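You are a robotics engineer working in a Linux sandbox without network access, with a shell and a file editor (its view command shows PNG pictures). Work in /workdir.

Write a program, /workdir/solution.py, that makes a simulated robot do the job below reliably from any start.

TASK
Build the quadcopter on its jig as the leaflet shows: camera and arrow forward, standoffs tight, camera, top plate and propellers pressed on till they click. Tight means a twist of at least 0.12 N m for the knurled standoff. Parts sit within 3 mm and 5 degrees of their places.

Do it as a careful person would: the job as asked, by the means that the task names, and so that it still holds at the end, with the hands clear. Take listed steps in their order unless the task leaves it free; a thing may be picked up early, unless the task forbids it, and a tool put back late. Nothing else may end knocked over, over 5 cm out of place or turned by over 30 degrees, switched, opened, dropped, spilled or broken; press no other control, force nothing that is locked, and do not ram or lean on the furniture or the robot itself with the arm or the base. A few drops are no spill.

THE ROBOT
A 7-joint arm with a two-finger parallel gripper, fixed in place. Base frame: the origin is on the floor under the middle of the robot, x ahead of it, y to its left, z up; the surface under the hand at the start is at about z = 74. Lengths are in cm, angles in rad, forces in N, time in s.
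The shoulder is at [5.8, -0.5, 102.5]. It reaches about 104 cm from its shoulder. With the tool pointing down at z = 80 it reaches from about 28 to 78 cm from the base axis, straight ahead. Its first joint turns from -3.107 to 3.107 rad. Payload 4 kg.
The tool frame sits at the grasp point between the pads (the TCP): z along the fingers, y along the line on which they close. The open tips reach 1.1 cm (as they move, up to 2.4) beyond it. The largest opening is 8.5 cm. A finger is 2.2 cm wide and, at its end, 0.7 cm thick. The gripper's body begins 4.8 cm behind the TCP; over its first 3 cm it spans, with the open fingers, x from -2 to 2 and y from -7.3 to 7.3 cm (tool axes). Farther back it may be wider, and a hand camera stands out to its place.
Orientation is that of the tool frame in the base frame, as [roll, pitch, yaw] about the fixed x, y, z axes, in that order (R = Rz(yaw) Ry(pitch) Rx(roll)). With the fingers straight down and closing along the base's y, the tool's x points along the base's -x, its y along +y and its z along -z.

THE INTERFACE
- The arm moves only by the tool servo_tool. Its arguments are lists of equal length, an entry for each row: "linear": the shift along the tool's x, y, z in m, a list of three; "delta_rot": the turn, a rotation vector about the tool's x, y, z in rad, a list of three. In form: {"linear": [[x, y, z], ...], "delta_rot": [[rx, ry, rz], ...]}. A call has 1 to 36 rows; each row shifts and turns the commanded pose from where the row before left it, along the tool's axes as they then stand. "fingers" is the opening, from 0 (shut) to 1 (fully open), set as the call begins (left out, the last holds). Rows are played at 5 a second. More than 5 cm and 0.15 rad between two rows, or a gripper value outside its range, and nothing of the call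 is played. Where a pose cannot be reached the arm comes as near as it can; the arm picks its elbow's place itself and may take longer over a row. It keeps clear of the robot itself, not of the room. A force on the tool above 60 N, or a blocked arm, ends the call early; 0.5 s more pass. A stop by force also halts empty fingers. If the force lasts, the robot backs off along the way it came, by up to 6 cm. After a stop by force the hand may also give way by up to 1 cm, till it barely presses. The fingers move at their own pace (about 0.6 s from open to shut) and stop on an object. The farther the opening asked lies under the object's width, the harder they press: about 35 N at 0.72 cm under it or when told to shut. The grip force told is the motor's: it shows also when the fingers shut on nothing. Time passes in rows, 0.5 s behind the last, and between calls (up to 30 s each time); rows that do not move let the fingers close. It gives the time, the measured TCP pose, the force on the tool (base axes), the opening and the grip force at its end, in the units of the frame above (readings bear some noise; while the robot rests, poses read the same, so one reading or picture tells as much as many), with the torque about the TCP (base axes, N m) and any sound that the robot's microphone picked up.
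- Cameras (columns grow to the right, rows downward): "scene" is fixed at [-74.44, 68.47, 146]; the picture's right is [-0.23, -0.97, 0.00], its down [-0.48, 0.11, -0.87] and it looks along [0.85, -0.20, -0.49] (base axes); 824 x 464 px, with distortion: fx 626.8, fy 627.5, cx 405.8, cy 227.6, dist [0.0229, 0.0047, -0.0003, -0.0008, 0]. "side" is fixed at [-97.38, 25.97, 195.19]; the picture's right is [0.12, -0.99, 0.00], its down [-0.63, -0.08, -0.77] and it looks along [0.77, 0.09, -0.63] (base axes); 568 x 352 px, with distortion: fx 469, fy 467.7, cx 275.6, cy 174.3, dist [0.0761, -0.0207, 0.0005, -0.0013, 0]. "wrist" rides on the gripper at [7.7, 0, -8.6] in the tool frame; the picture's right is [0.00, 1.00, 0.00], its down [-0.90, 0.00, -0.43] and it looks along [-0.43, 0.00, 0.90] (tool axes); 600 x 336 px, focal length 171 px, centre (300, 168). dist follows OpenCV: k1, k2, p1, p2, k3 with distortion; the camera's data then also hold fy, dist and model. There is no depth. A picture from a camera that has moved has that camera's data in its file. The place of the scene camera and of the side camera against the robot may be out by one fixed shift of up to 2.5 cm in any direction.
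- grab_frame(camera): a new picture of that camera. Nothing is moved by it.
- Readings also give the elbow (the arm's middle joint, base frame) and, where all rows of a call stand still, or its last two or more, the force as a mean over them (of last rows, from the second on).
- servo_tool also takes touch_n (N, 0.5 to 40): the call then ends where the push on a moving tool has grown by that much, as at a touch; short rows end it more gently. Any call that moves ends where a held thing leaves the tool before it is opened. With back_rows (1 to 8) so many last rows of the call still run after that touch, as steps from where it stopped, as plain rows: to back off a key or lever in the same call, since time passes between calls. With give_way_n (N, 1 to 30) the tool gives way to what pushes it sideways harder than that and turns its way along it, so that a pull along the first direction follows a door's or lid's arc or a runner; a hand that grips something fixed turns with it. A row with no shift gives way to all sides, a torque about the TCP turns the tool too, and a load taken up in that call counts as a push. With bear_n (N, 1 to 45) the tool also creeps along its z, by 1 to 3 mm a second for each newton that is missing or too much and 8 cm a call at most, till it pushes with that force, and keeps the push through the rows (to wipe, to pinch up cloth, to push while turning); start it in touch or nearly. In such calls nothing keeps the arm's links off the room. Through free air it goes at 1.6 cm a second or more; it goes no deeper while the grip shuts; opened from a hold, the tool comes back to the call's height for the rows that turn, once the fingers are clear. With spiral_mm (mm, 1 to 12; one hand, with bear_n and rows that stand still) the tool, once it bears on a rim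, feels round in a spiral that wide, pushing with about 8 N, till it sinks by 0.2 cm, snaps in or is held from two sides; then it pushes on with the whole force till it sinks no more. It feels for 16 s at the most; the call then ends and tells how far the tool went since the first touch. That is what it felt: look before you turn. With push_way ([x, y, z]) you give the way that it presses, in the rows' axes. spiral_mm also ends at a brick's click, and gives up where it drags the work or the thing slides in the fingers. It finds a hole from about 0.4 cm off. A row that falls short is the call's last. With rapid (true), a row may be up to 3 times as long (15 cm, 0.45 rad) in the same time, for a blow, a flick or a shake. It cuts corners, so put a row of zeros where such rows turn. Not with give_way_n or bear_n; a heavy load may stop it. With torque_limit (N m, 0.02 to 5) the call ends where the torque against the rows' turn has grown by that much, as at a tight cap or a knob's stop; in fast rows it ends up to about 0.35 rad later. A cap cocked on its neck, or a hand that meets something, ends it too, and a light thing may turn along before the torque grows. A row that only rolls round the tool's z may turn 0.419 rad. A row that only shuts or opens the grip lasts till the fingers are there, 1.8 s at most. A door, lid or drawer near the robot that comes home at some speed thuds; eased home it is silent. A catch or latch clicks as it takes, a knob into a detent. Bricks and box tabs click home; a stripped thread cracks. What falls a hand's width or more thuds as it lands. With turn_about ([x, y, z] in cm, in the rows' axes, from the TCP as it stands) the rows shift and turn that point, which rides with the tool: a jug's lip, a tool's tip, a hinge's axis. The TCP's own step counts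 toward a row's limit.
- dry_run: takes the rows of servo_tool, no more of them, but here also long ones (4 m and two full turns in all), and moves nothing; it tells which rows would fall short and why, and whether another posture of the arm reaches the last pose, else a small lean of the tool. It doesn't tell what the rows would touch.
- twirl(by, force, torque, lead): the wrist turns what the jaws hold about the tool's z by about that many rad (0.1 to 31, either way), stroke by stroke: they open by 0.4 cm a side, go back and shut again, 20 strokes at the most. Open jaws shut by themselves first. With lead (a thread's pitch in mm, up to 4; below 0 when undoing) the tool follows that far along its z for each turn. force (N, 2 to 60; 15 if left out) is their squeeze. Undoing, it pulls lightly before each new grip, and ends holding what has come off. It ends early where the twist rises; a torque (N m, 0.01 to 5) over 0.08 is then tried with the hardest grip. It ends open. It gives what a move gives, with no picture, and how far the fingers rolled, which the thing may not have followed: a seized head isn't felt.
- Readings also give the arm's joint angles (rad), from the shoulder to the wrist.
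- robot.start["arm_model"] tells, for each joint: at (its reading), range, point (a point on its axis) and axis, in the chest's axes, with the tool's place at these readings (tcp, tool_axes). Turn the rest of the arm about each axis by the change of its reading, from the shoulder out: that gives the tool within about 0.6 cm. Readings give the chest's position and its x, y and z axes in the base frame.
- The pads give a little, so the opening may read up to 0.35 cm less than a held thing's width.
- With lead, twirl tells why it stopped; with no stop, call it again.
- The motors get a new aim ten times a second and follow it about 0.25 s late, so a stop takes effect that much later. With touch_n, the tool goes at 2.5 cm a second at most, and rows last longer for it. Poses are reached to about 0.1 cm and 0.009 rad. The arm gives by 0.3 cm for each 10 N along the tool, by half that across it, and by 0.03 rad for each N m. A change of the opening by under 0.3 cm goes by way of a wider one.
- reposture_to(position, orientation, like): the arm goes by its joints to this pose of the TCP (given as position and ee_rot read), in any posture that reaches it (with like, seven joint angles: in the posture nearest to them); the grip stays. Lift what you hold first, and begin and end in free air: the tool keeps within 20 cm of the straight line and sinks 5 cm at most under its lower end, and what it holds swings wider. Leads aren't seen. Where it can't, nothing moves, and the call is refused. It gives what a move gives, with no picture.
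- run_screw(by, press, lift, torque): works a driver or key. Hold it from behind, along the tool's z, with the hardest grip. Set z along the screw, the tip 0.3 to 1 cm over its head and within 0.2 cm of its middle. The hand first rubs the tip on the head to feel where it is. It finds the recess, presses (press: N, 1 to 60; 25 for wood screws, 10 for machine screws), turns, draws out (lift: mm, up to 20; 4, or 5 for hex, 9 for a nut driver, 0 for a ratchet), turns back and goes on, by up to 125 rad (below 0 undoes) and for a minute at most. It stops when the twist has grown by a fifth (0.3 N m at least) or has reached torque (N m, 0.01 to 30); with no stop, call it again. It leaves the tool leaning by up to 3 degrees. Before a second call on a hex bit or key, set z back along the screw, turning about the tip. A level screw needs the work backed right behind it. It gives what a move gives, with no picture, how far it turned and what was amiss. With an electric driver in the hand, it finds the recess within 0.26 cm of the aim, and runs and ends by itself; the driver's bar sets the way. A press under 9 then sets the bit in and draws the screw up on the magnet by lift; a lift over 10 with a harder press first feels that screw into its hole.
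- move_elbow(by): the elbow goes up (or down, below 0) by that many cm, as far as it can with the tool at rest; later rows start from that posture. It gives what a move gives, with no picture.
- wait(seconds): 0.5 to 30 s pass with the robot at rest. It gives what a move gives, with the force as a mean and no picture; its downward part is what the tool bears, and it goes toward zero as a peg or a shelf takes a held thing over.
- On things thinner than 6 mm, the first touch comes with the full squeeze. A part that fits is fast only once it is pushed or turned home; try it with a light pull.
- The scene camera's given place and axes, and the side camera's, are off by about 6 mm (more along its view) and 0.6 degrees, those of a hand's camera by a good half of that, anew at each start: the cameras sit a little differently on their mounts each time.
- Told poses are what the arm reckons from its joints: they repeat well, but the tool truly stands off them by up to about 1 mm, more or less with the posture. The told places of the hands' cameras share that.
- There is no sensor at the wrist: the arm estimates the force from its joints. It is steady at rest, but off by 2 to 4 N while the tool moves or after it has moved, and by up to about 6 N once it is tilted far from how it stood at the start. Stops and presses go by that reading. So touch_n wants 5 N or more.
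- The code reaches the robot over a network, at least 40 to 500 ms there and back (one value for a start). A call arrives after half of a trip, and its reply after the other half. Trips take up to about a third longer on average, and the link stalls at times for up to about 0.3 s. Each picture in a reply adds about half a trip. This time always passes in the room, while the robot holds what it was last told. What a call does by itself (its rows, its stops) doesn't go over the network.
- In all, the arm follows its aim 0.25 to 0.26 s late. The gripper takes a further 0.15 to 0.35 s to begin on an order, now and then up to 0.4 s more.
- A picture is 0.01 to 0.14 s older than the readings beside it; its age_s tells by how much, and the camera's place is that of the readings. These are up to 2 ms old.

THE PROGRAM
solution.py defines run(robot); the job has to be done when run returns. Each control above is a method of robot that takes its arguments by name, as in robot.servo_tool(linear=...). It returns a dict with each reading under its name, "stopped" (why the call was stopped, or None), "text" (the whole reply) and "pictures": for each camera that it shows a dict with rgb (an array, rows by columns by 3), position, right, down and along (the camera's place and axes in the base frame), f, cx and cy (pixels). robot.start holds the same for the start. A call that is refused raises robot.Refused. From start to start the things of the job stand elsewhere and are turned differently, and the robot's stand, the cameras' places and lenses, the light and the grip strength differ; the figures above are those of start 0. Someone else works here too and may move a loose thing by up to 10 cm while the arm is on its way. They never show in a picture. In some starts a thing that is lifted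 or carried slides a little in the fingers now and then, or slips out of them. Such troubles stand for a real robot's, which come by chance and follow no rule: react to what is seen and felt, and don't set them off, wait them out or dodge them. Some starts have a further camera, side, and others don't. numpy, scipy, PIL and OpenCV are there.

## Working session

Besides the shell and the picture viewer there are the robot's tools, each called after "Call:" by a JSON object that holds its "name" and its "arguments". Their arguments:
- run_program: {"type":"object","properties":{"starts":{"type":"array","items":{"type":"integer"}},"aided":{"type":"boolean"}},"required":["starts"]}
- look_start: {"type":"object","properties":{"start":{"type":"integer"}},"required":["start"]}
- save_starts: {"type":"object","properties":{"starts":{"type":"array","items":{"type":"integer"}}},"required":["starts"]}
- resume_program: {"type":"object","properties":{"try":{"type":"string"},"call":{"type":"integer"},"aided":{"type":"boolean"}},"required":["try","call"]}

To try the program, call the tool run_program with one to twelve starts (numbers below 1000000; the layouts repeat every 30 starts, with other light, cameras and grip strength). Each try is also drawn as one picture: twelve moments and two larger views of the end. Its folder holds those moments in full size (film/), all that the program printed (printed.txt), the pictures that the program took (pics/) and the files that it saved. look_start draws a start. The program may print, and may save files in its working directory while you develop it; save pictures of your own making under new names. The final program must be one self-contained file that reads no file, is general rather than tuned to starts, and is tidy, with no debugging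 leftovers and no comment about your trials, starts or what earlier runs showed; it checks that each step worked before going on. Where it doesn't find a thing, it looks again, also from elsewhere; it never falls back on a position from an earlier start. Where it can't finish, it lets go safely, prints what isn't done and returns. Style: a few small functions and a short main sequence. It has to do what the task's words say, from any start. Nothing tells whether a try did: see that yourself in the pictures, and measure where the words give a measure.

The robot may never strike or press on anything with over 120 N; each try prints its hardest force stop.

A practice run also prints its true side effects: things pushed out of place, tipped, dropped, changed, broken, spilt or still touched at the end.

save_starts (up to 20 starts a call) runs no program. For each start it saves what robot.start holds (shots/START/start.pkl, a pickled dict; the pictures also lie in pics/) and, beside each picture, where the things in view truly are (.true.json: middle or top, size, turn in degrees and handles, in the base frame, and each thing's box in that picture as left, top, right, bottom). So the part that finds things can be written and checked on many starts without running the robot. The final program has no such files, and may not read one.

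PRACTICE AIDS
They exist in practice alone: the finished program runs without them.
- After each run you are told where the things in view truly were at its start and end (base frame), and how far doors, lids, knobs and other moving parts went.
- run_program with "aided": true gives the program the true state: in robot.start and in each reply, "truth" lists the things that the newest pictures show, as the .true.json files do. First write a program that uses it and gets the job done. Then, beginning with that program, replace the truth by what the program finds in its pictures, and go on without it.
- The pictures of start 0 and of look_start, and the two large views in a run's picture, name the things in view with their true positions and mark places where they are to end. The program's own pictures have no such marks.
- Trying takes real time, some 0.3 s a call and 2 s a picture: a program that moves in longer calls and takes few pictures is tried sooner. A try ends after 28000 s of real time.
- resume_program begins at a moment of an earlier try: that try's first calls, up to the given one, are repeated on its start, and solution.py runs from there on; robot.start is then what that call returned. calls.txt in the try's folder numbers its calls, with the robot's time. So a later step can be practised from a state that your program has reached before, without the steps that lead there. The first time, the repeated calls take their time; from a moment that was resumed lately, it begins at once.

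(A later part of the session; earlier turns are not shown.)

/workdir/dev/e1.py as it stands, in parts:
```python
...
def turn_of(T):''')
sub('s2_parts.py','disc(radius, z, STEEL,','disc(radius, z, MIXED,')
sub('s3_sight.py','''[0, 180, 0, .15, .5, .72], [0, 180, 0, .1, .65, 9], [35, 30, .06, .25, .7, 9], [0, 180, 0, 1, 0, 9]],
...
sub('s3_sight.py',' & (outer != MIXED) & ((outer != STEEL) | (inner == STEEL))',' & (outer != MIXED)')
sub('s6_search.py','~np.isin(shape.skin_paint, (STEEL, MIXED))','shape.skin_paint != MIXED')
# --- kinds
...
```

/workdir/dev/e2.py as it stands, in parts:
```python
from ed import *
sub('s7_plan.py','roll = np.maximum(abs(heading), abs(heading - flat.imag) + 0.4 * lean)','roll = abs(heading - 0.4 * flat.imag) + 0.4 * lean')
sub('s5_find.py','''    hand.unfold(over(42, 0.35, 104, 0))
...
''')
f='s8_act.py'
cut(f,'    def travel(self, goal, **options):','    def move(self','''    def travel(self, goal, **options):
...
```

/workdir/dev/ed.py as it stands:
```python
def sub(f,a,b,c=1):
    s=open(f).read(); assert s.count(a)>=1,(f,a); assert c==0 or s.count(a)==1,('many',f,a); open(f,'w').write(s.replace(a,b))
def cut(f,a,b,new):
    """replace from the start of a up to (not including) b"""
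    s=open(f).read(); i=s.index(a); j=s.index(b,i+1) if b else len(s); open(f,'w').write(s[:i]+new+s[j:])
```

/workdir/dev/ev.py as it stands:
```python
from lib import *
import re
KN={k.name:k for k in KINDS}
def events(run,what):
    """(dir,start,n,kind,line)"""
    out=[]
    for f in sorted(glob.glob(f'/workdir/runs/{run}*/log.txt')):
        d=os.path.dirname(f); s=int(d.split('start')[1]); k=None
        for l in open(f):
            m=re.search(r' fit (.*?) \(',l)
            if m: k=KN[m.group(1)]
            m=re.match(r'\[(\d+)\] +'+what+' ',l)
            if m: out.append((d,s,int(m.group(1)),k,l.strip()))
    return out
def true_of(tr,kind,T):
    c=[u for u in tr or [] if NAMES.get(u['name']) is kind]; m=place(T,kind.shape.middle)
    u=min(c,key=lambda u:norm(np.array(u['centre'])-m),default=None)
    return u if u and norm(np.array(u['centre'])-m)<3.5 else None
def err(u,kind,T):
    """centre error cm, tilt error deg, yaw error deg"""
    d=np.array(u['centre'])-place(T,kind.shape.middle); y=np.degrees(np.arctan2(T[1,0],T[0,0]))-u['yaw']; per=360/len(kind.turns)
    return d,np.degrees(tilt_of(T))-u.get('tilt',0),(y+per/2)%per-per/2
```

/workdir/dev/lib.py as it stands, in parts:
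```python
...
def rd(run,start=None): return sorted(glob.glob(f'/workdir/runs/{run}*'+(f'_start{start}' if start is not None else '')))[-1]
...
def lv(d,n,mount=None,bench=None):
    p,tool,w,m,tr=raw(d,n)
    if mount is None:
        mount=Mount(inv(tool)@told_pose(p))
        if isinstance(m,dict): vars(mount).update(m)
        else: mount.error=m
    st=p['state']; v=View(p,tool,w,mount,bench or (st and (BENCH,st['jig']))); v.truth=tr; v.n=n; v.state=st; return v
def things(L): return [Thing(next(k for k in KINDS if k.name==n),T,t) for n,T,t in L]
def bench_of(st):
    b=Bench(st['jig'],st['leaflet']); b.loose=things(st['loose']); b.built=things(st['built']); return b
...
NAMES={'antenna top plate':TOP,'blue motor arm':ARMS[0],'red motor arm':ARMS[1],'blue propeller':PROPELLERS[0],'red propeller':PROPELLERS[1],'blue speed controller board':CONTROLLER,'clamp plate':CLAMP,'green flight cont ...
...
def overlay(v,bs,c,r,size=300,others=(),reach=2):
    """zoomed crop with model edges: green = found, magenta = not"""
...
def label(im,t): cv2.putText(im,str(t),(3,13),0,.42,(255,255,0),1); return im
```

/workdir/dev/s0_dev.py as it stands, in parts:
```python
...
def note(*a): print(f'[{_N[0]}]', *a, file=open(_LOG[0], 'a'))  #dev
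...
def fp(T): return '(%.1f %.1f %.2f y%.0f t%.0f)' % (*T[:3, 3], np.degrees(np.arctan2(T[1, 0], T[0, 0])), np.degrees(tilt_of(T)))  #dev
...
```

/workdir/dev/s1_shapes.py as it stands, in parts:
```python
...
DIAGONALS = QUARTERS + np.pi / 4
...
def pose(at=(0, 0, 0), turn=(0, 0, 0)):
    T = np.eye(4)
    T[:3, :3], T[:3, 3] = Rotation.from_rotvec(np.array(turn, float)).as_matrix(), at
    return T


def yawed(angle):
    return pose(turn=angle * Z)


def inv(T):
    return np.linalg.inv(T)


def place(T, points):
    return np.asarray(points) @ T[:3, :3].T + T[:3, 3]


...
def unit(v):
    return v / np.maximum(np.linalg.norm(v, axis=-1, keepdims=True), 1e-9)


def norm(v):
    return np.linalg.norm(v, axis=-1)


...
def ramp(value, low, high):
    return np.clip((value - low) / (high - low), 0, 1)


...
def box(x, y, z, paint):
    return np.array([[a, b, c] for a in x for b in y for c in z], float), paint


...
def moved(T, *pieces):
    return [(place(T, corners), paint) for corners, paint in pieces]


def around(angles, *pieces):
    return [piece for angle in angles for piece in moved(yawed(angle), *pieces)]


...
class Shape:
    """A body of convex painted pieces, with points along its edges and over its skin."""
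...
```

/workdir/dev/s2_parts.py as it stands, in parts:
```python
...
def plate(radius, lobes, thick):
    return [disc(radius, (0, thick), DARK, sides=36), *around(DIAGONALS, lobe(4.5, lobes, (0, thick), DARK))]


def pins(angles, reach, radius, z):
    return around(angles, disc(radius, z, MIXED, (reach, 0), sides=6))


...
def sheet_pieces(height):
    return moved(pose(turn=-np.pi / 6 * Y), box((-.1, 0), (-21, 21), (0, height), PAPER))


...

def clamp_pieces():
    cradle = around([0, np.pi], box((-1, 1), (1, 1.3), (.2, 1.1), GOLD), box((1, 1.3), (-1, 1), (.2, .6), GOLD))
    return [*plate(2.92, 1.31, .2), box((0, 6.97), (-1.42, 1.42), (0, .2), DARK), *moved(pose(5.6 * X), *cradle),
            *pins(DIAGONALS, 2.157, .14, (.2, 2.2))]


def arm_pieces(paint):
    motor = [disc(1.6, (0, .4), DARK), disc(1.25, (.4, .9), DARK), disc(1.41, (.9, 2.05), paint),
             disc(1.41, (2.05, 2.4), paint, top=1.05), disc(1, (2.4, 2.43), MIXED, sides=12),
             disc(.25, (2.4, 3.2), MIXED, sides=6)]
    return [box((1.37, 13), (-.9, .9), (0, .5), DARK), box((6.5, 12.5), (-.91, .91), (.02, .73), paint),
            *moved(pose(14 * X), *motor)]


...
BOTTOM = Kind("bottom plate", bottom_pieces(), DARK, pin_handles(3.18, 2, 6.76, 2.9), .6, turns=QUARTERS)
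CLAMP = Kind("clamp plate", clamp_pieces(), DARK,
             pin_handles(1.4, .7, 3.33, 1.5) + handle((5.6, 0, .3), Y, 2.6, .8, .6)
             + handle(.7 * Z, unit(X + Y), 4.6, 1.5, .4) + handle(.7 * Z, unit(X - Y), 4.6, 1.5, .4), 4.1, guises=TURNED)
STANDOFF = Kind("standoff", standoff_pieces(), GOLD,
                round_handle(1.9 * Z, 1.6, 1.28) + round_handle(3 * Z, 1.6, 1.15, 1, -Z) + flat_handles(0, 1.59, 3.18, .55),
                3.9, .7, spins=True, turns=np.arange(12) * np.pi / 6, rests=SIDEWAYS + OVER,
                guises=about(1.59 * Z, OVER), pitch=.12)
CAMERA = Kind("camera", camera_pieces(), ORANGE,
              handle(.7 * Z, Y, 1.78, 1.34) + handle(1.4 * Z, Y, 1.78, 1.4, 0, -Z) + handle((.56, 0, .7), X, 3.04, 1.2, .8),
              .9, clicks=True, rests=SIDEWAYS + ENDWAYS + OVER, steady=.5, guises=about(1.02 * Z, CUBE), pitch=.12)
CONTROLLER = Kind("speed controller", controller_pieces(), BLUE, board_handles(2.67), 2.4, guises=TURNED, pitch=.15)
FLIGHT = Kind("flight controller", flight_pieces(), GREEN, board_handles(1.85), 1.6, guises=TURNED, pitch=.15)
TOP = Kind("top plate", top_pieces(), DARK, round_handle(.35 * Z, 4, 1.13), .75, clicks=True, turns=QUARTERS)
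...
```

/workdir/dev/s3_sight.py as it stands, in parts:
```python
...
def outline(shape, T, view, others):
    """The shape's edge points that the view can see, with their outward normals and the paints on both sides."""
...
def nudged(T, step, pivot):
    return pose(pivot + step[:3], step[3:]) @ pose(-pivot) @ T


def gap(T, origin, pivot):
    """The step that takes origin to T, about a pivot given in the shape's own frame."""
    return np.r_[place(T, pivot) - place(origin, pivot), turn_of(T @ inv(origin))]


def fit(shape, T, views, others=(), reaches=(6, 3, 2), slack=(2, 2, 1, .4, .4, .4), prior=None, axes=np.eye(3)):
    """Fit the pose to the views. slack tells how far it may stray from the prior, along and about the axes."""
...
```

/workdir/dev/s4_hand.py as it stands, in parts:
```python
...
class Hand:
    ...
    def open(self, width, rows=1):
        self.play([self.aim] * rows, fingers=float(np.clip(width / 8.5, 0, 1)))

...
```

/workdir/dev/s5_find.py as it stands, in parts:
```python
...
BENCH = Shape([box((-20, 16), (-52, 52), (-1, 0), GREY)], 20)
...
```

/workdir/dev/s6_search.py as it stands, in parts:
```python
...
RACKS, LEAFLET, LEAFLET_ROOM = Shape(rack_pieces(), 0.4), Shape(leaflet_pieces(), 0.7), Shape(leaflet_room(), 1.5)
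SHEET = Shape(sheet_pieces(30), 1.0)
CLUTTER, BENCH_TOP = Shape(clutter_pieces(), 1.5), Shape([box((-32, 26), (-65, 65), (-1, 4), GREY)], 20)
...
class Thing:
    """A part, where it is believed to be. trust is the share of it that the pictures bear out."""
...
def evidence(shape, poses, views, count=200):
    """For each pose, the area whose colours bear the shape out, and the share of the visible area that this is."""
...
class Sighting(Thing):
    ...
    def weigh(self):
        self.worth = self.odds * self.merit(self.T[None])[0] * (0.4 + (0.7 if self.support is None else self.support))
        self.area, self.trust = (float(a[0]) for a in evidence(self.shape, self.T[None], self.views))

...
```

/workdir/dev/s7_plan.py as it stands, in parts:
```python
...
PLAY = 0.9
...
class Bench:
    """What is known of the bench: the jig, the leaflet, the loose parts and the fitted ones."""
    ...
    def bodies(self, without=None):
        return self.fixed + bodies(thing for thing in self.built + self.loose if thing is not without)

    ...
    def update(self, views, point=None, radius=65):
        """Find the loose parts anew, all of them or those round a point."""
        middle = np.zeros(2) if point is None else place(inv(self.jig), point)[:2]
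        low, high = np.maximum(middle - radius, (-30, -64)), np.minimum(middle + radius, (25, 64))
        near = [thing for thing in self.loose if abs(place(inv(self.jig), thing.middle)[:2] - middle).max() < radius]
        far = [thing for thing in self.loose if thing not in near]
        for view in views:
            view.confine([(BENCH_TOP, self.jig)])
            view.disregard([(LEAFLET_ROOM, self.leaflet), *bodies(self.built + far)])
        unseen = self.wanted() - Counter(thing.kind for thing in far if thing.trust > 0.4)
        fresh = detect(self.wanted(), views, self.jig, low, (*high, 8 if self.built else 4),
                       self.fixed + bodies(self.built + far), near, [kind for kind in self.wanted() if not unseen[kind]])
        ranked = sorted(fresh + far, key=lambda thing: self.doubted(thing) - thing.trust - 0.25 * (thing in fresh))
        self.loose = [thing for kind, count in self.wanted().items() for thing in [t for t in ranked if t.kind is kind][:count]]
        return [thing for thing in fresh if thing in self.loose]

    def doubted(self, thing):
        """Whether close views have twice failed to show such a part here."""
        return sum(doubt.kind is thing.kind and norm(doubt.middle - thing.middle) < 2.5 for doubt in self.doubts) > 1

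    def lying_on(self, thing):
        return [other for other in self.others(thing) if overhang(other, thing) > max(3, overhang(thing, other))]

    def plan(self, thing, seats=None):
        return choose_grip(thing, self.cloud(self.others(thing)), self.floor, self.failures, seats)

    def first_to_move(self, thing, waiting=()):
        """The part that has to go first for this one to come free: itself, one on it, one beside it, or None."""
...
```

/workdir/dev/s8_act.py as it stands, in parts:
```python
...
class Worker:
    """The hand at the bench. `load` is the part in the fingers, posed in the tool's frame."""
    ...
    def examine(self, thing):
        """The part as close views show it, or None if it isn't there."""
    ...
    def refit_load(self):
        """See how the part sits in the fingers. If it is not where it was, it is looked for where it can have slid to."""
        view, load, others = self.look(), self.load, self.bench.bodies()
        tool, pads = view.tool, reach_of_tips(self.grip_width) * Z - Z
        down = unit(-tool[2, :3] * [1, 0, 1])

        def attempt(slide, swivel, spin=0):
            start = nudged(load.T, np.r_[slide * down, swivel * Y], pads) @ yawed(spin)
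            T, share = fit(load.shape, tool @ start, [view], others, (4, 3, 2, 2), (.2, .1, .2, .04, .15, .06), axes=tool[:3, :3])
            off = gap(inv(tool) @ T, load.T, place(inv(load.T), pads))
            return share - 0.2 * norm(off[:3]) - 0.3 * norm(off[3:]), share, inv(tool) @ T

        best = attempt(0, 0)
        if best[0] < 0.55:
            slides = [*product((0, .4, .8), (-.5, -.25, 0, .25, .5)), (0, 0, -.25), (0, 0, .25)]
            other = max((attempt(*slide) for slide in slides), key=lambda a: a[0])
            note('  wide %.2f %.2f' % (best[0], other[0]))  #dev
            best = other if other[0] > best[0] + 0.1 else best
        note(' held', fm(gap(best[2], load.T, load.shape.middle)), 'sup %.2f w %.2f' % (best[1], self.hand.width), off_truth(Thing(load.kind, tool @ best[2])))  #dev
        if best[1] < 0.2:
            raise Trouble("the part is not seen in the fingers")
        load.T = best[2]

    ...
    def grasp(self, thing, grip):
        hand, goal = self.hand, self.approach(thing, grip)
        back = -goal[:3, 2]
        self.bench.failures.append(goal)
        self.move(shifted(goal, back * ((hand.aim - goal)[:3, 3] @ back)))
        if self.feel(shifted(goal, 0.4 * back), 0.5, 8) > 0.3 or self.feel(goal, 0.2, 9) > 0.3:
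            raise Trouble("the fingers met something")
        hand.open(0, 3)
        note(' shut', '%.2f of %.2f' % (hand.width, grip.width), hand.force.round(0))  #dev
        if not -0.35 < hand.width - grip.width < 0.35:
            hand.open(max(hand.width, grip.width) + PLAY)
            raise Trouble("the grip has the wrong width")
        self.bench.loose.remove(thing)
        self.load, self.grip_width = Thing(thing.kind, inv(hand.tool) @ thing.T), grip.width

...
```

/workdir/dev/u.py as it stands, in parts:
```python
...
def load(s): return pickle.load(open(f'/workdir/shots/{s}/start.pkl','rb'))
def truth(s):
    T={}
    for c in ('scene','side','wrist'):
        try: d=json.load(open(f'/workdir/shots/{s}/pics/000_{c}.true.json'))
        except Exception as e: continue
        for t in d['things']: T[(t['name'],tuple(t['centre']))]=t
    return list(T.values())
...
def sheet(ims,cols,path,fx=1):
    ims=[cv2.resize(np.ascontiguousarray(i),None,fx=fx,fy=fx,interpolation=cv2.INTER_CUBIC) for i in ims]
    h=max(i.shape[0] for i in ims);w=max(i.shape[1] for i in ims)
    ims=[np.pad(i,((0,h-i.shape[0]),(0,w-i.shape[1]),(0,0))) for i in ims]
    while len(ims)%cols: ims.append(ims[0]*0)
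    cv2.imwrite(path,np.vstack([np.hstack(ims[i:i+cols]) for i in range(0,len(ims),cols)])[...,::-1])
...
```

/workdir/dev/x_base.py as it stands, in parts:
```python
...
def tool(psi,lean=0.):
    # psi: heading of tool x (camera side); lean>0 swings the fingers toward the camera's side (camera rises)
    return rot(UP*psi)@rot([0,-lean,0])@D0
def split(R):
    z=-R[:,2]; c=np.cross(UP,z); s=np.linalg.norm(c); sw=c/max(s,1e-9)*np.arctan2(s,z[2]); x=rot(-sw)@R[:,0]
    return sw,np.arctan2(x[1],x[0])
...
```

View /tmp/a.png

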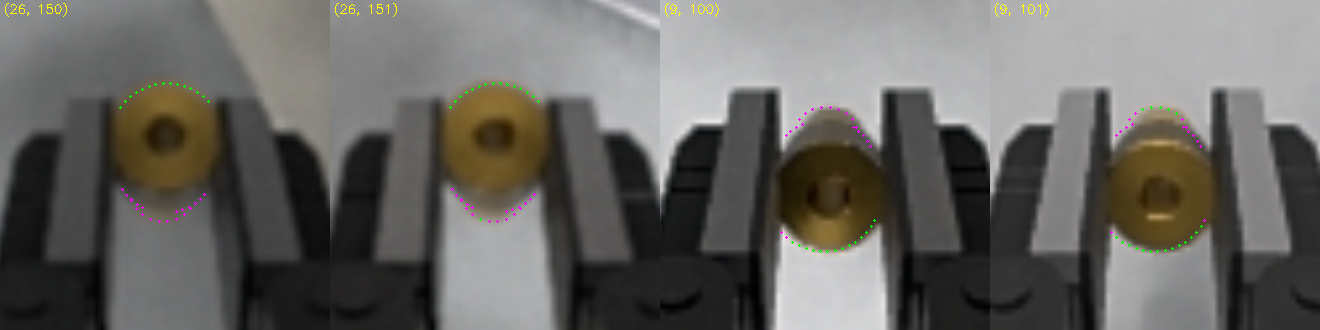

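```bash
cd /workdir/dev; cat > e3.py <<'E'
from ed import *
f='s8_act.py'
sub(f,'''        down = unit(-tool[2, :3] * [1, 0, 1])
''','''        down, expected = unit(-tool[2, :3] * [1, 0, 1]), len(outline(load.shape, tool @ load.T, view, others)[0])
''')
sub(f,'''            off = gap(inv(tool) @ T, load.T, place(inv(load.T), pads))
''','''            share *= min(1, len(outline(load.shape, T, view, others)[0]) / (0.9 * expected + 1))
            off = gap(inv(tool) @ T, load.T, place(inv(load.T), pads))
''')
E
python3 e3.py; OMP_NUM_THREADS=1 timeout 500 python3 th.py 014 011 | grep -v "camera sup\|flight controller sup"
cat > tex.py <<'E'
# examine benchmark: rerun update+refit on logged examine views (+ hover view as the third)
from ev import *
import multiprocessing as mp, lib
class H: pass
def job(e):
    d,s,n,kn,l,nv=e; cv2.setNumThreads(1); k=KN[kn]
    V=[lv(d,m) for m in range(n-nv+1,n+1)]; b=bench_of(V[0].state)
    c=[t for t in b.loose if t.kind is k]
    if not c: return None
    t=min(c,key=lambda t:norm(t.middle-V[-1].tool[:3,3])); w=Worker(H(),b); w.views_of=lambda *a:V; w.look_round=lambda p:0; out=[]; lib.note=lambda *a: out.append(' '.join(map(str,a)))
    t0=time.process_time(); f=w.examine(t); t0=time.process_time()-t0
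    if f is None: return s,n,kn,None,out,t0
    u=true_of(V[-1].truth,k,f.T); e=None
    if u:
        dd,dt,dy=err(u,k,f.T)
        if k in (CLAMP,CAMERA,FLIGHT,CONTROLLER): dy=(dy+90+180)%360-180
        e=np.r_[dd*10,dt,0 if k.spins or u.get('tilt',0)>60 else dy]
    return s,n,kn,(e,),out,t0
if __name__=='__main__':
    ev=[(d,s,n,k.name,l,3) for d,s,n,k,l in events('014','hover') if not (s==0 and n>70) and not(s==7 and 99<n<125)]
    ev=[e for e in ev if sys.argv[1] in e[3]][::int(sys.argv[2])]
    with mp.Pool(2) as p: R=[r for r in p.map(job,ev,2) if r]
    T={}
    for s,n,k,r,out,t in R:
        T.setdefault(k,[]).append(t); sup=float(out[0].split('sup ')[1][:4]) if 'sup' in out[0] else 0
        if r is None or sup<.5 or (r[0] is not None and (norm(r[0][:3])>3 or abs(r[0][3])>6 or abs(r[0][4])>8)): print(s,n,k,None if r is None or r[0] is None else r[0].round(0),'|'.join(out)[:120])
    print(len(R),{k:round(np.mean(v),1) for k,v in T.items()})
E
OMP_NUM_THREADS=1 timeout 400 python3 tex.py '' 2
```

```text
14 54 blue arm sup 0.46 [-1. -1.  2. -0.] wide 0.42 0.42|held [-0.2 0.4 -1.4 -0.6 1.6 0.1] sup 0.45 w 0.84
14 55 blue arm sup 0.80 [ 4.  0. -4. -2.] held [0.4 0.1 -0.1 0.5 -0.1 0.3] sup 0.80 w 0.84
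2 73 red arm sup 0.84 [-3.  0.  2. -2.] held [0.6 0.0 -0.4 0.8 -1.5 0.2] sup 0.84 w 2.75
2 95 clamp plate sup 0.24 [  0.  -0.  15. -29.] wide 0.16 0.22|held [-2.3 -0.4 0.5 -1.7 -4.6 0.2] sup 0.23 w 3.36
24 26 blue arm sup 0.69 [-6.  1.  0.  5.] held [-1.5 -0.9 -0.8 0.7 -2.5 0.1] sup 0.68 w 1.89
24 27 blue arm sup 0.73 [-4.  1.  2. -4.] held [-1.6 0.2 -0.9 1.1 -0.0 0.1] sup 0.74 w 1.89
26 26 blue arm sup 0.55 [-9.  0. -3.  1.] wide 0.51 0.54|held [1.2 -0.5 1.5 0.3 -0.6 -0.3] sup 0.56 w 1.85
26 73 red arm sup 0.78 [ 1.  0. -3.  2.] held [-0.2 -0.0 1.5 -0.6 -2.4 0.1] sup 0.78 w 1.85
26 150 standoff sup 0.74 [-3. -0. -1. 14.] wide 0.37 0.65|held [3.1 -0.2 1.6 -0.2 13.5 -0.4] sup 0.74 w 1.55
26 151 standoff sup 0.75 [  0.  -0.  -4. -12.] held [-0.1 -0.1 0.2 -0.1 -0.4 -0.0] sup 0.64 w 1.55
8 49 blue arm sup 0.54 [-7.  2. -3.  5.] wide 0.48 0.48|held [0.8 -0.5 1.9 1.5 -1.5 0.1] sup 0.54 w 1.95
9 100 standoff sup 0.71 [ 3. -0.  0. 14.] wide 0.39 0.66|held [-3.9 0.5 -0.9 0.6 -14.5 0.8] sup 0.77 w 1.56
9 101 standoff sup 0.84 [  7.   0.  -3. -14.] held [0.5 0.1 -0.7 0.1 -0.8 0.1] sup 0.84 w 1.56
arm 113 mean [-0.06 -0.02 -0.18  0.17  0.86] sd [0.74 0.5  0.64 1.05 0.07] minsup [0.46 0.64 0.66]
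propeller 47 mean [ 0.07 -0.05 -0.5   0.33  0.83] sd [0.84 0.54 0.91 1.12 0.1 ] minsup [0.51 0.55 0.64]
bottom plate 22 mean [ 0.24  0.01 -0.52  0.12  0.85] sd [0.69 0.6  0.59 0.24 0.08] minsup [0.73 0.74 0.74]
clamp plate 21 mean [ 0.32  0.12 -0.54  0.09  0.87] sd [0.5  0.54 0.29 0.37 0.06] minsup [0.71 0.77 0.82]
standoff 91 mean [ 0.3  -0.   -0.51  0.28  0.8 ] sd [0.53 0.59 0.5  0.57 0.07] minsup [0.57 0.57 0.59]
camera 27 mean [-0.04  0.28  0.55  0.3   0.77] sd [0.68 0.64 0.66 1.73 0.07] minsup [0.61 0.66 0.68]
speed controller 16 mean [ 0.11 -0.09 -0.17  0.07  0.79] sd [0.66 0.44 0.8  0.5  0.06] minsup [0.64 0.71 0.74]
flight controller 16 mean [-0.06  0.06 -0.13  0.27  0.59] sd [0.43 0.48 0.47 0.86 0.1 ] minsup [0.41 0.43 0.44]
top plate 16 mean [ 0.38 -0.1  -0.11  0.19  0.67] sd [0.53 0.39 0.5  0.49 0.09] minsup [0.52 0.55 0.57]
2 30 blue arm [-28.  13.   0.   0.   0.]  fit blue arm (6.0 -4.8 0.59 y106 t0) sup 0.61 
8 92 red arm None  fit red arm (-0.8 -10.6 0.02 y98 t10) sup 0.21 | not found red arm (-0.5 -10.5 1.31 y94 t11) 0.3 
8 132 blue propeller None  fit blue propeller (11.0 42.3 2.34 y-41 t74) sup 0.24 | not found blue propeller (7.7 44.6 2.32 y-49 t24) 0.3 
8 142 blue arm [  7.  -5. -10.   8.   1.]  fit blue arm (10.6 57.0 2.86 y-136 t11) sup 0.34 
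123 {'blue arm': np.float64(1.8), 'red propeller': np.float64(1.1), 'red arm': np.float64(1.3), 'standoff': np.float64(0.5), 'speed controller': np.float64(1.1), 'top plate': np.float64(0.3), 'clamp plate': np.float64(1.2), 'camera': np.float64(2.0), 'blue propeller': np.float64(1.6), 'bottom plate': np.float64(1.1), 'flight controller': np.float64(0.8)}
```

```bash
cd /workdir/dev; grep -h -B1 -A1 "wide" ../runs/014*/log.txt | grep -v "^--" | grep -A1 wide | grep -v "^--" | paste - - | cut -c1-150 | awk '{$1=$1};1' | grep -v "sup 0.[01]" | head -40; cat > t1.py <<'E'
from ev import *
L=[]
for s,n in ((2,95),(2,96),(2,30),(8,92)):
    d=rd('014',s); v=lv(d,n); st=v.state
    if st['load']: t=things(st['load'])[0]; T=v.tool@t.T
    else: t=min(things(st['loose']),key=lambda t:norm(t.middle-v.tool[:3,3])); T=t.T
    L.append(label(overlay(v,[(t.shape,T)],place(T,t.shape.middle),9,size=380),(s,n,t.kind.name)))
sheet(L,4,'/tmp/a.png')
E
OMP_NUM_THREADS=1 python3 t1.py
```

```text
[54] wide 0.42 0.51 [54] held [-4.2 0.1 4.2 -1.5 -1.9 -0.3] sup 0.64 w 0.84 T(4 0 3 t96)
[95] wide 0.17 0.53 [95] held [-2.9 0.3 16.0 -1.5 -35.8 0.8] sup 0.91 w 3.36 T(1 1 0 t48)
[167] wide 0.40 0.41 [167] held [-0.2 -0.0 -0.7 0.1 2.1 0.1] sup 0.43 w 3.68 T(0 1 -0 t0)
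[168] wide 0.45 0.47 [168] held [0.2 -0.0 -0.1 0.3 -0.8 0.0] sup 0.46 w 3.68 T(-0 1 -1 t2)
[204] wide 0.20 0.23 [204] held [-1.2 0.0 -0.9 -0.3 -5.7 2.4] sup 0.26 w 1.71
[228] wide 0.54 0.54 [228] held [-0.7 0.4 0.8 -2.5 -0.2 -0.9] sup 0.58 w 1.68
[232] wide 0.50 0.50 [232] held [-1.3 0.4 0.9 -2.8 -3.1 -1.3] sup 0.55 w 1.68
[233] wide 0.52 0.53 [233] held [-0.6 0.2 0.6 -0.2 1.1 -0.3] sup 0.55 w 1.68
[237] wide 0.48 0.48 [237] held [-0.6 -0.1 1.0 -1.0 -4.0 -0.6] sup 0.53 w 1.71
[238] wide 0.53 0.53 [238] held [-0.9 -0.0 0.8 0.5 1.5 0.2] sup 0.56 w 1.71
[266] wide 0.53 0.62 [266] held [-0.2 0.0 -0.2 0.2 0.0 -0.0] sup 0.63 w 1.80
[267] wide 0.53 0.63 [267] held [0.1 0.0 -0.1 0.2 0.1 0.0] sup 0.63 w 1.80
[272] wide 0.53 0.57 [272] held [1.6 0.1 -4.1 -1.6 2.4 0.3] sup 0.63 w 1.80
[274] wide 0.54 0.54 [274] held [-1.6 0.3 1.1 0.6 0.0 0.4] sup 0.58 w 1.80
[316] wide 0.53 0.53 [316] held [-1.7 0.8 0.9 -2.3 1.1 -0.9] sup 0.58 w 1.68
[130] wide 0.52 0.52 [130] held [0.4 0.0 4.7 0.4 0.0 -3.5] sup 0.63 w 3.84 T(-0 -1 1 t0)
[138] wide 0.48 0.48 [138] held [-0.3 -0.2 0.6 1.4 -3.9 0.5] sup 0.53 w 1.68 T(-3 1 0 t30)
[166] wide 0.53 0.53 [166] held [-0.5 -0.1 0.4 1.0 -1.9 0.4] sup 0.55 w 1.68 T(-2 1 0 t29)
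[26] wide 0.46 0.59 [26] held [-5.4 -0.7 -0.1 0.1 -3.4 -0.1] sup 0.72 w 1.85 T(-2 1 1 t0)
[150] wide 0.36 0.70 [150] held [1.3 -0.1 3.9 -0.1 12.8 -0.2] sup 0.84 w 1.55 T(-3 -1 2 t0)
[190] wide 0.40 0.40 [190] held [-0.3 0.5 0.0 0.1 0.6 0.3] sup 0.41 w 3.67 T(-0 -0 1 t0)
[191] wide 0.45 0.49 [191] held [0.2 -0.0 -0.1 -0.1 0.2 0.3] sup 0.46 w 3.67 T(0 -0 1 t1)
[197] wide 0.52 0.53 [197] held [0.1 0.0 -0.0 -0.1 0.2 0.0] sup 0.52 w 3.97 T(1 -1 2 t1)
[105] wide 0.49 0.49 [105] held [-0.3 -0.2 -0.2 -0.1 -0.4 -0.1] sup 0.50 w 1.58 T(-0 -1 0 t0)
[79] wide 0.37 0.37 [79] held [-0.5 -0.1 -0.4 0.0 0.2 0.0] sup 0.38 w 1.51 T(0 -0 1 t1)
[80] wide 0.52 0.59 [80] held [-0.1 0.0 -0.1 0.2 0.3 0.2] sup 0.52 w 1.51 T(0 0 0 t0)
[90] wide 0.26 0.27 [90] held [-0.2 0.2 -0.2 -0.1 -0.4 -0.1] sup 0.27 w 1.56 T(1 -1 0 t1)
[91] wide 0.44 0.54 [91] held [-3.4 0.1 -1.8 0.1 -14.9 0.1] sup 0.64 w 1.56 T(-2 2 0 t1)
[49] wide 0.46 0.58 [49] held [-6.6 -0.5 -0.2 0.8 -4.5 0.0] sup 0.74 w 1.95 T(-1 -1 1 t2)
[61] wide 0.36 0.37 [61] held [0.6 0.4 2.8 0.6 4.1 -0.3] sup 0.43 w 1.89 T(1 12 -1 t6)
[62] wide 0.32 0.36 [62] held [-0.4 0.1 1.5 0.4 -1.3 0.1] sup 0.37 w 1.89 T(9 8 -0 t9)
[63] wide 0.35 0.38 [63] held [0.4 -0.1 -0.0 -0.3 -14.7 0.2] sup 0.47 w 1.83 T(11 10 -2 t24)
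[64] wide 0.16 0.20 [64] held [0.9 -0.1 0.2 -0.1 -13.4 0.3] sup 0.27 w 1.83 T(11 10 -2 t25)
[89] wide 0.19 0.65 [89] held [-5.2 -0.2 -2.4 -0.4 19.3 0.2] sup 0.82 w 1.83 T(1 0 1 t20)
[125] wide 0.52 0.54 [125] held [0.0 0.1 -0.0 -0.1 -0.8 -0.2] sup 0.53 w 2.76 T(0 -0 1 t90)
[100] wide 0.37 0.58 [100] held [-7.5 0.5 3.2 0.7 -15.0 0.9] sup 0.80 w 1.56 T(5 2 6 t1)
[143] wide 0.55 0.55 [143] held [0.0 -0.0 0.0 -0.1 0.1 0.0] sup 0.55 w 3.91 T(0 0 2 t1)
```

View /tmp/a.png

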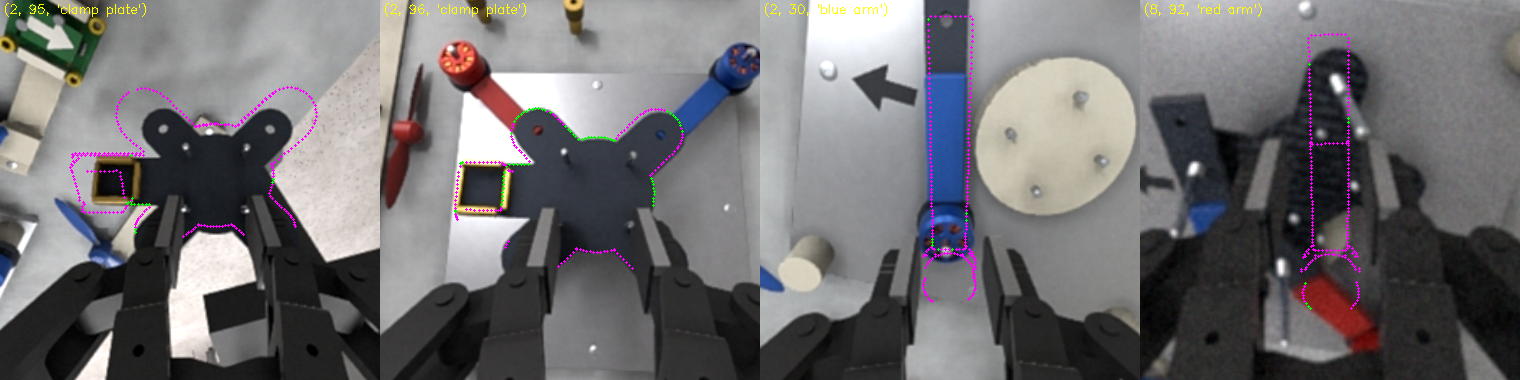

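```bash
cd /workdir/dev; cat > e4.py <<'E'
from ed import *
f='s8_act.py'
cut(f,'        down, expected = unit','''        note(' held\'''','''
        def attempt(x=0, z=0, swivel=0, spin=0):
            start = nudged(load.T, np.r_[x, 0, z, swivel * Y], pads) @ yawed(spin)
            T, share = fit(load.shape, tool @ start, [view], others, (4, 3, 2, 2), (.2, .1, .2, .04, .15, .06), axes=tool[:3, :3])
            off = gap(inv(tool) @ T, load.T, place(inv(load.T), pads))
            return share - 0.15 * norm(off[:3]) - 0.25 * norm(off[3:]), share, inv(tool) @ T

        best = attempt()
        if best[0] < (0.3 if load.kind is STANDOFF else 0.55):
            slides = [*product((-.4, 0, .4), (0, .4, .8), (-.5, -.25, 0, .25, .5)), (0, 0, 0, -.25), (0, 0, 0, .25)]
            other = max((attempt(*slide) for slide in slides), key=lambda a: a[0])
            note('  wide %.2f %.2f' % (best[0], other[0]))  #dev
            best = other if other[0] > best[0] + 0.12 else best
''')
sub(f,'if best[1] < 0.2:','if best[1] < 0.25:')
E
python3 e4.py; OMP_NUM_THREADS=1 timeout 500 python3 th.py 014 011 | grep -v "camera sup\|flight controller sup"; cat > t1.py <<'E'
from ev import *
import lib
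d=rd('014',19)
for ns,kind,rad in (((33,34),BOTTOM,9),((35,36,37),BOTTOM,18),((38,39),BOTTOM,9),((43,44),BOTTOM,9)):
    V=[lv(d,n) for n in ns]; 
    if ns[0]==33: b=bench_of(V[0].state)
    t=[t for t in b.loose if t.kind is kind][0]
    fr=b.update(V,place(b.jig,(3.5,20.8,2.5) if ns[0]!=38 else (-13.4,28.6,2)),rad); print(ns,[(t.kind.name,fp(inv(b.jig)@t.T),round(float(t.trust),2)) for t in b.loose if t.kind in (BOTTOM,CLAMP,TOP,FLIGHT,CONTROLLER)])
t=[t for t in b.loose if t.kind is kind][0]
print([x.kind.name for x in b.lying_on(t)], b.first_to_move(t) and b.first_to_move(t).kind.name, [(x.kind.name,b.plan(x).cost) for x in b.loose if x.kind in (BOTTOM,FLIGHT,CONTROLLER)])
sheet([label(overlay(lv(d,n),bodies(x for x in b.loose if x.kind in (BOTTOM,FLIGHT,CONTROLLER)),t.middle,8,size=480),n) for n in (33,34,36)],3,'/tmp/a.png')
E
OMP_NUM_THREADS=1 python3 t1.py
```

```text
14 54 blue arm sup 0.46 [-1. -1.  2. -0.] wide 0.43 0.45|held [-0.2 0.4 -1.4 -0.6 1.6 0.1] sup 0.45 w 0.84
14 55 blue arm sup 0.80 [ 4.  0. -4. -2.] held [0.4 0.1 -0.1 0.5 -0.1 0.3] sup 0.80 w 0.84
2 73 red arm sup 0.84 [-3.  0.  2. -2.] held [0.6 0.0 -0.4 0.8 -1.5 0.2] sup 0.84 w 2.75
24 26 blue arm sup 0.69 [-6.  1.  0.  5.] held [-1.5 -0.9 -0.8 0.7 -2.5 0.1] sup 0.68 w 1.89
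24 27 blue arm sup 0.73 [-4.  1.  2. -4.] held [-1.6 0.2 -0.9 1.1 -0.0 0.1] sup 0.74 w 1.89
26 73 red arm sup 0.78 [ 1.  0. -3.  2.] held [-0.2 -0.0 1.5 -0.6 -2.4 0.1] sup 0.78 w 1.85
26 150 standoff sup 0.37 [ 0. -0. -0.  1.] held [0.1 -0.2 0.1 -0.2 1.1 -0.5] sup 0.38 w 1.55
26 151 standoff sup 0.75 [  0.  -0.  -4. -12.] held [-0.1 -0.1 0.2 -0.1 -0.4 -0.0] sup 0.74 w 1.55
8 49 blue arm sup 0.77 [ 0.  2. -1.  7.] wide 0.49 0.64|held [-6.6 -0.5 -0.2 0.7 -4.4 0.0] sup 0.77 w 1.95
9 100 standoff sup 0.43 [-0. -0. -1. -0.] held [-0.0 0.6 0.1 0.5 -0.4 0.4] sup 0.41 w 1.56
9 101 standoff sup 0.84 [  7.   0.  -3. -14.] held [0.5 0.1 -0.7 0.1 -0.8 0.1] sup 0.84 w 1.56
arm 114 mean [-0.08 -0.02 -0.19  0.2   0.85] sd [0.77 0.5  0.64 1.08 0.07] minsup [0.46 0.64 0.66]
propeller 47 mean [ 0.07 -0.05 -0.5   0.33  0.83] sd [0.84 0.54 0.91 1.12 0.1 ] minsup [0.51 0.55 0.64]
bottom plate 22 mean [ 0.24  0.01 -0.52  0.12  0.85] sd [0.69 0.6  0.59 0.24 0.08] minsup [0.73 0.74 0.74]
clamp plate 22 mean [ 0.33  0.09 -0.56  0.07  0.87] sd [0.49 0.56 0.3  0.38 0.06] minsup [0.71 0.77 0.82]
standoff 93 mean [ 0.3  -0.   -0.51  0.29  0.79] sd [0.53 0.58 0.5  0.58 0.09] minsup [0.37 0.43 0.57]
camera 27 mean [-0.04  0.28  0.55  0.3   0.77] sd [0.68 0.64 0.66 1.73 0.07] minsup [0.61 0.66 0.68]
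speed controller 16 mean [ 0.11 -0.09 -0.17  0.07  0.79] sd [0.66 0.44 0.8  0.5  0.06] minsup [0.64 0.71 0.74]
flight controller 16 mean [-0.06  0.06 -0.13  0.27  0.59] sd [0.43 0.48 0.47 0.86 0.1 ] minsup [0.41 0.43 0.44]
top plate 16 mean [ 0.38 -0.1  -0.11  0.19  0.67] sd [0.53 0.39 0.5  0.49 0.09] minsup [0.52 0.55 0.57]
(33, 34) [('bottom plate', '(3.5 20.7 0.24 y151 t3)', 0.7), ('clamp plate', '(-13.4 28.6 0.36 y35 t4)', 0.76), ('speed controller', '(8.0 18.3 1.78 y2 t47)', 0.69), ('flight controller', '(8.7 25.0 1.27 y-3 t2)', 0.38), ('top plate', '(-23.0 31.5 0.07 y-7 t1)', 0.72)]
(35, 36, 37) [('bottom plate', '(-13.4 28.6 0.26 y-56 t3)', 0.74), ('clamp plate', '(3.5 20.7 0.29 y-29 t3)', 0.71), ('speed controller', '(8.0 18.3 1.86 y3 t49)', 0.64), ('flight controller', '(8.7 25.0 1.28 y-4 t2)', 0.34), ('top plate', '(-23.0 31.5 0.07 y-7 t1)', 0.72)]
(38, 39) [('bottom plate', '(-13.4 28.6 0.24 y-56 t2)', 0.71), ('clamp plate', '(3.5 20.7 0.29 y-29 t3)', 0.71), ('speed controller', '(8.0 18.3 1.86 y3 t49)', 0.64), ('flight controller', '(8.7 25.0 1.28 y-4 t2)', 0.34), ('top plate', '(-23.0 31.5 0.07 y-7 t1)', 0.72)]
(43, 44) [('bottom plate', '(-13.4 28.6 0.24 y-56 t2)', 0.71), ('clamp plate', '(3.5 20.7 0.25 y-29 t3)', 0.69), ('speed controller', '(8.0 18.2 1.84 y2 t49)', 0.68), ('flight controller', '(8.7 25.0 1.24 y-3 t2)', 0.47), ('top plate', '(-23.0 31.5 0.07 y-7 t1)', 0.72)]
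[] bottom plate [('bottom plate', np.float64(0.04500797878360216)), ('speed controller', np.float64(1.726515104601017)), ('flight controller', np.float64(0.036116594708132554))]
```

View /tmp/a.png

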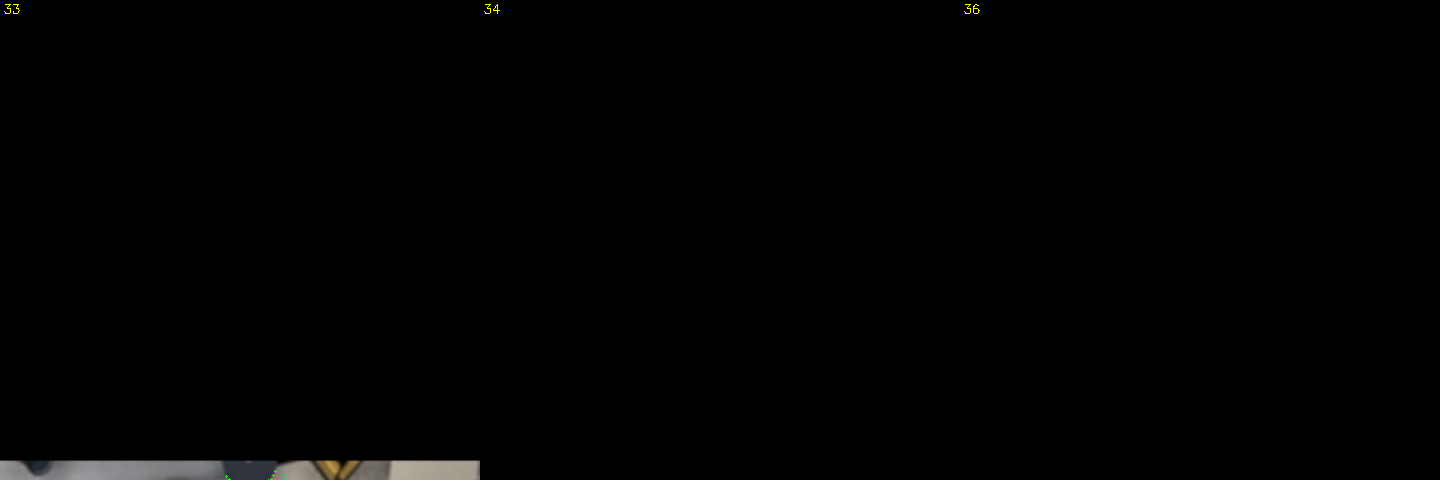

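```bash
cd /workdir/dev; cat > t1.py <<'E'
from ev import *
import lib
d=rd('014',19); V=[lv(d,n) for n in (35,36,37)]; b=bench_of(lv(d,33).state); lib.VERBOSE=1
out=[]; lib.note=lambda *a: out.append(' '.join(map(str,a)))
fr=b.update(V,place(b.jig,(3.5,20.8,2.5)),18); print('\n'.join(o for o in out if 'plate' in o))
P=[place(b.jig,p) for p in ((3.5,20.7,1),(-13.4,28.6,1))]; B=bodies(x for x in b.loose if x.kind in (BOTTOM,CLAMP))
V=[lv(d,n) for n in (33,35,36,37,38,39)]
sheet([label(overlay(v,B,P[0],8,size=330),v.n) for v in V[:4]]+[label(overlay(v,B,P[1],8,size=330),v.n) for v in V[2:]],4,'/tmp/a.png')
E
OMP_NUM_THREADS=1 python3 t1.py
```

```text
  ? clamp plate (3.5 20.7 0.29 y-29 t3) area 44.3 of 104.6 trust 0.93 sup 0.77
  ? bottom plate (-13.4 28.6 0.26 y-146 t3) area 28.3 of 83.7 trust 0.94 sup 0.76
```

View /tmp/a.png

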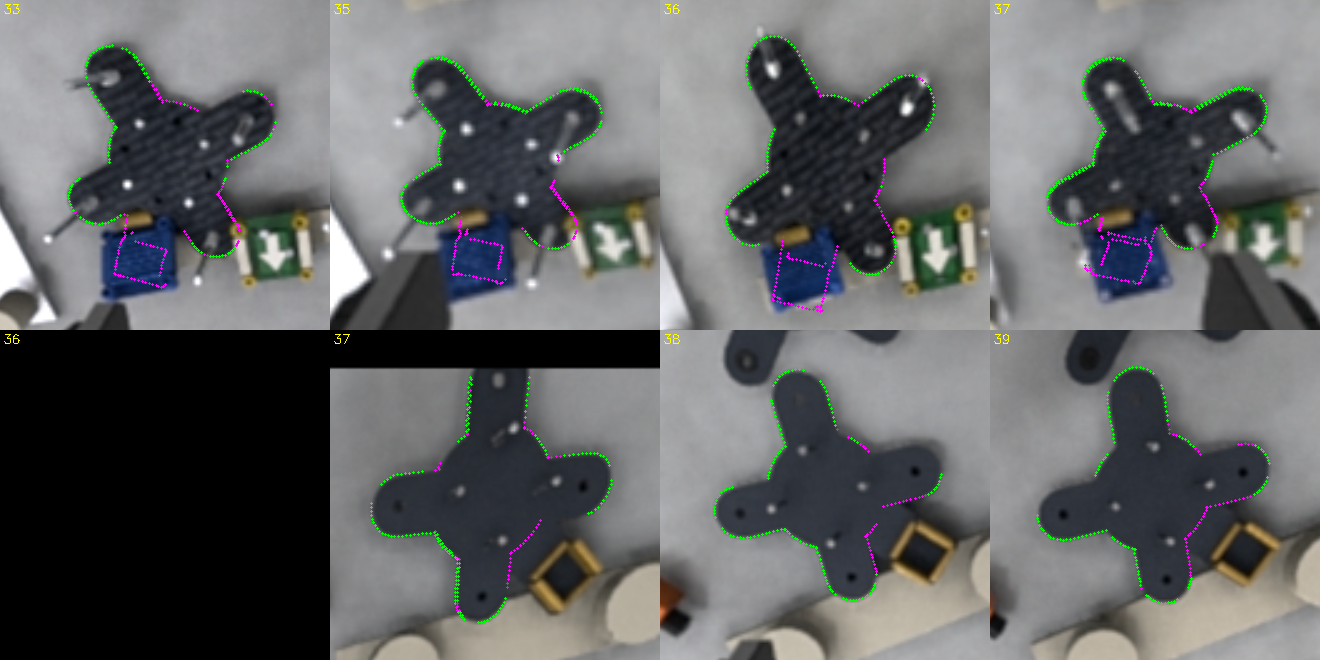

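```bash
cd /workdir/dev; cat > e5.py <<'E'
from ed import *
cut('s2_parts.py','def clamp_pieces():','def arm_pieces','''def cradle_pieces():
    walls = around([0, np.pi], box((-1, 1), (1, 1.3), (.2, 1.1), GOLD), box((1, 1.3), (-1, 1), (.2, .6), GOLD))
    return moved(pose(5.6 * X), *walls)


def clamp_pieces():
    nose = box((0, 6.97), (-1.42, 1.42), (0, .2), DARK)
    return [*plate(2.92, 1.31, .2), nose, *cradle_pieces(), *pins(DIAGONALS, 2.157, .14, (.2, 2.2))]


''')
sub('s6_search.py','SHEET = Shape(sheet_pieces(30), 1.0)','SHEET, CRADLE = Shape(sheet_pieces(30), 1.0), Shape(cradle_pieces())')
sub('s6_search.py','''        self.area, self.trust = (float''','''        if self.kind is CLAMP:  # Only its cradle tells it from the bottom plate.
            self.worth *= 0.55 + 0.6 * ramp(evidence(CRADLE, self.T[None], self.views)[1][0], 0, 0.5)
        self.area, self.trust = (float''')
sub('s7_plan.py','for thing in far if thing.trust > 0.4)','for thing in far if thing.trust > 0.4 and not self.doubted(thing))')
sub('s8_act.py','''            hand.open(max(hand.width, grip.width) + PLAY)
''','''            hand.open(max(hand.width, grip.width) + PLAY)
            self.bench.doubts.append(Thing(thing.kind, thing.T))
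''')
sub('s7_plan.py','"""Whether close views have twice failed to show such a part here."""','"""Whether eyes or fingers have twice failed to find such a part here."""')
E
python3 e5.py; cat > t1.py <<'E'
from ev import *
import lib
d=rd('014',19)
for ns,kind,rad in (((33,34),BOTTOM,9),((35,36,37),BOTTOM,18),((38,39),BOTTOM,9),((43,44),BOTTOM,9)):
    V=[lv(d,n) for n in ns]; 
    if ns[0]==33: b=bench_of(V[0].state)
    fr=b.update(V,place(b.jig,(3.5,20.8,2.5) if ns[0]!=38 else (-13.4,28.6,2)),rad); print(ns,[(t.kind.name,fp(inv(b.jig)@t.T),round(float(t.trust),2)) for t in b.loose if t.kind in (BOTTOM,CLAMP)])
t=[t for t in b.loose if t.kind is kind][0]
print([x.kind.name for x in b.lying_on(t)], b.first_to_move(t) and b.first_to_move(t).kind.name, [(x.kind.name,b.plan(x).cost,[y.kind.name for y in b.lying_on(x)]) for x in b.loose if x.kind in (BOTTOM,FLIGHT,CONTROLLER)])
E
OMP_NUM_THREADS=1 python3 t1.py
cat > tsv.py <<'E'
# survey benchmark on a run: python3 tsv.py RUN
from ev import *
import multiprocessing as mp, lib
def job(d):
    cv2.setNumThreads(1); J,lf,F=pickle.load(open(sorted(glob.glob(d+'/bench*.pkl'))[0],'rb')); n=int(sorted(glob.glob(d+'/bench*.pkl'))[0][-7:-4]); m=lv(d,n).mount
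    V=[lv(d,k,m,(BENCH,J)) for k in range(n-20,n+1)]; b=Bench(J,lf); t0=time.process_time(); b.update(V); s=int(d.split('start')[1]); out=[]
    tr=truth(s%30)
    for u in tr:
        k=NAMES.get(u['name'])
        if k is None: continue
        c=[t for t in b.loose if t.kind is k]; e=min((norm(t.middle-u['centre']) for t in c),default=99)
        if e>1: out.append((k.name,round(e,1)))
    return s,len(b.loose),'%.0fs'%(time.process_time()-t0),out,[(t.kind.name,round(float(t.trust),2)) for t in b.loose if t.trust<.3]
if __name__=='__main__':
    with mp.Pool(2) as p:
        for r in p.imap(job,sorted(glob.glob(f'/workdir/runs/{sys.argv[1]}*'))): print(*r)
E
OMP_NUM_THREADS=1 timeout 500 python3 tsv.py 014
```

```text
(33, 34) [('bottom plate', '(3.5 20.7 0.24 y151 t3)', 0.7), ('clamp plate', '(-13.4 28.6 0.36 y35 t4)', 0.76)]
(35, 36, 37) [('bottom plate', '(3.5 20.7 0.26 y-29 t3)', 0.72), ('clamp plate', '(-13.4 28.6 0.32 y34 t3)', 0.76)]
(38, 39) [('bottom plate', '(3.5 20.7 0.26 y-29 t3)', 0.72), ('clamp plate', '(-13.4 28.6 0.27 y34 t3)', 0.74)]
(43, 44) [('bottom plate', '(3.5 20.7 0.24 y-29 t3)', 0.72), ('clamp plate', '(-13.4 28.6 0.27 y34 t3)', 0.74)]
['speed controller', 'flight controller'] speed controller [('bottom plate', np.float64(0.051261815609458646), ['speed controller', 'flight controller']), ('speed controller', np.float64(2.466553214810497), []), ('flight controller', np.float64(0.8785448634640551), [])]
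0 17 16s [('flight controller', 99)] []
14 18 16s [] []
19 18 13s [] [('speed controller', 0.25), ('flight controller', 0.22)]
2 18 13s [] [('red propeller', 0.23)]
24 17 12s [('flight controller', 99)] []
26 17 12s [('flight controller', 99)] [('red propeller', 0.16)]
4 18 13s [] [('speed controller', 0.21)]
5 17 12s [('flight controller', 99)] []
6 18 13s [] []
7 18 13s [] []
8 16 16s [('flight controller', 99), ('top plate', 99)] [('standoff', 0.28), ('standoff', 0.24)]
9 18 15s [] []
```

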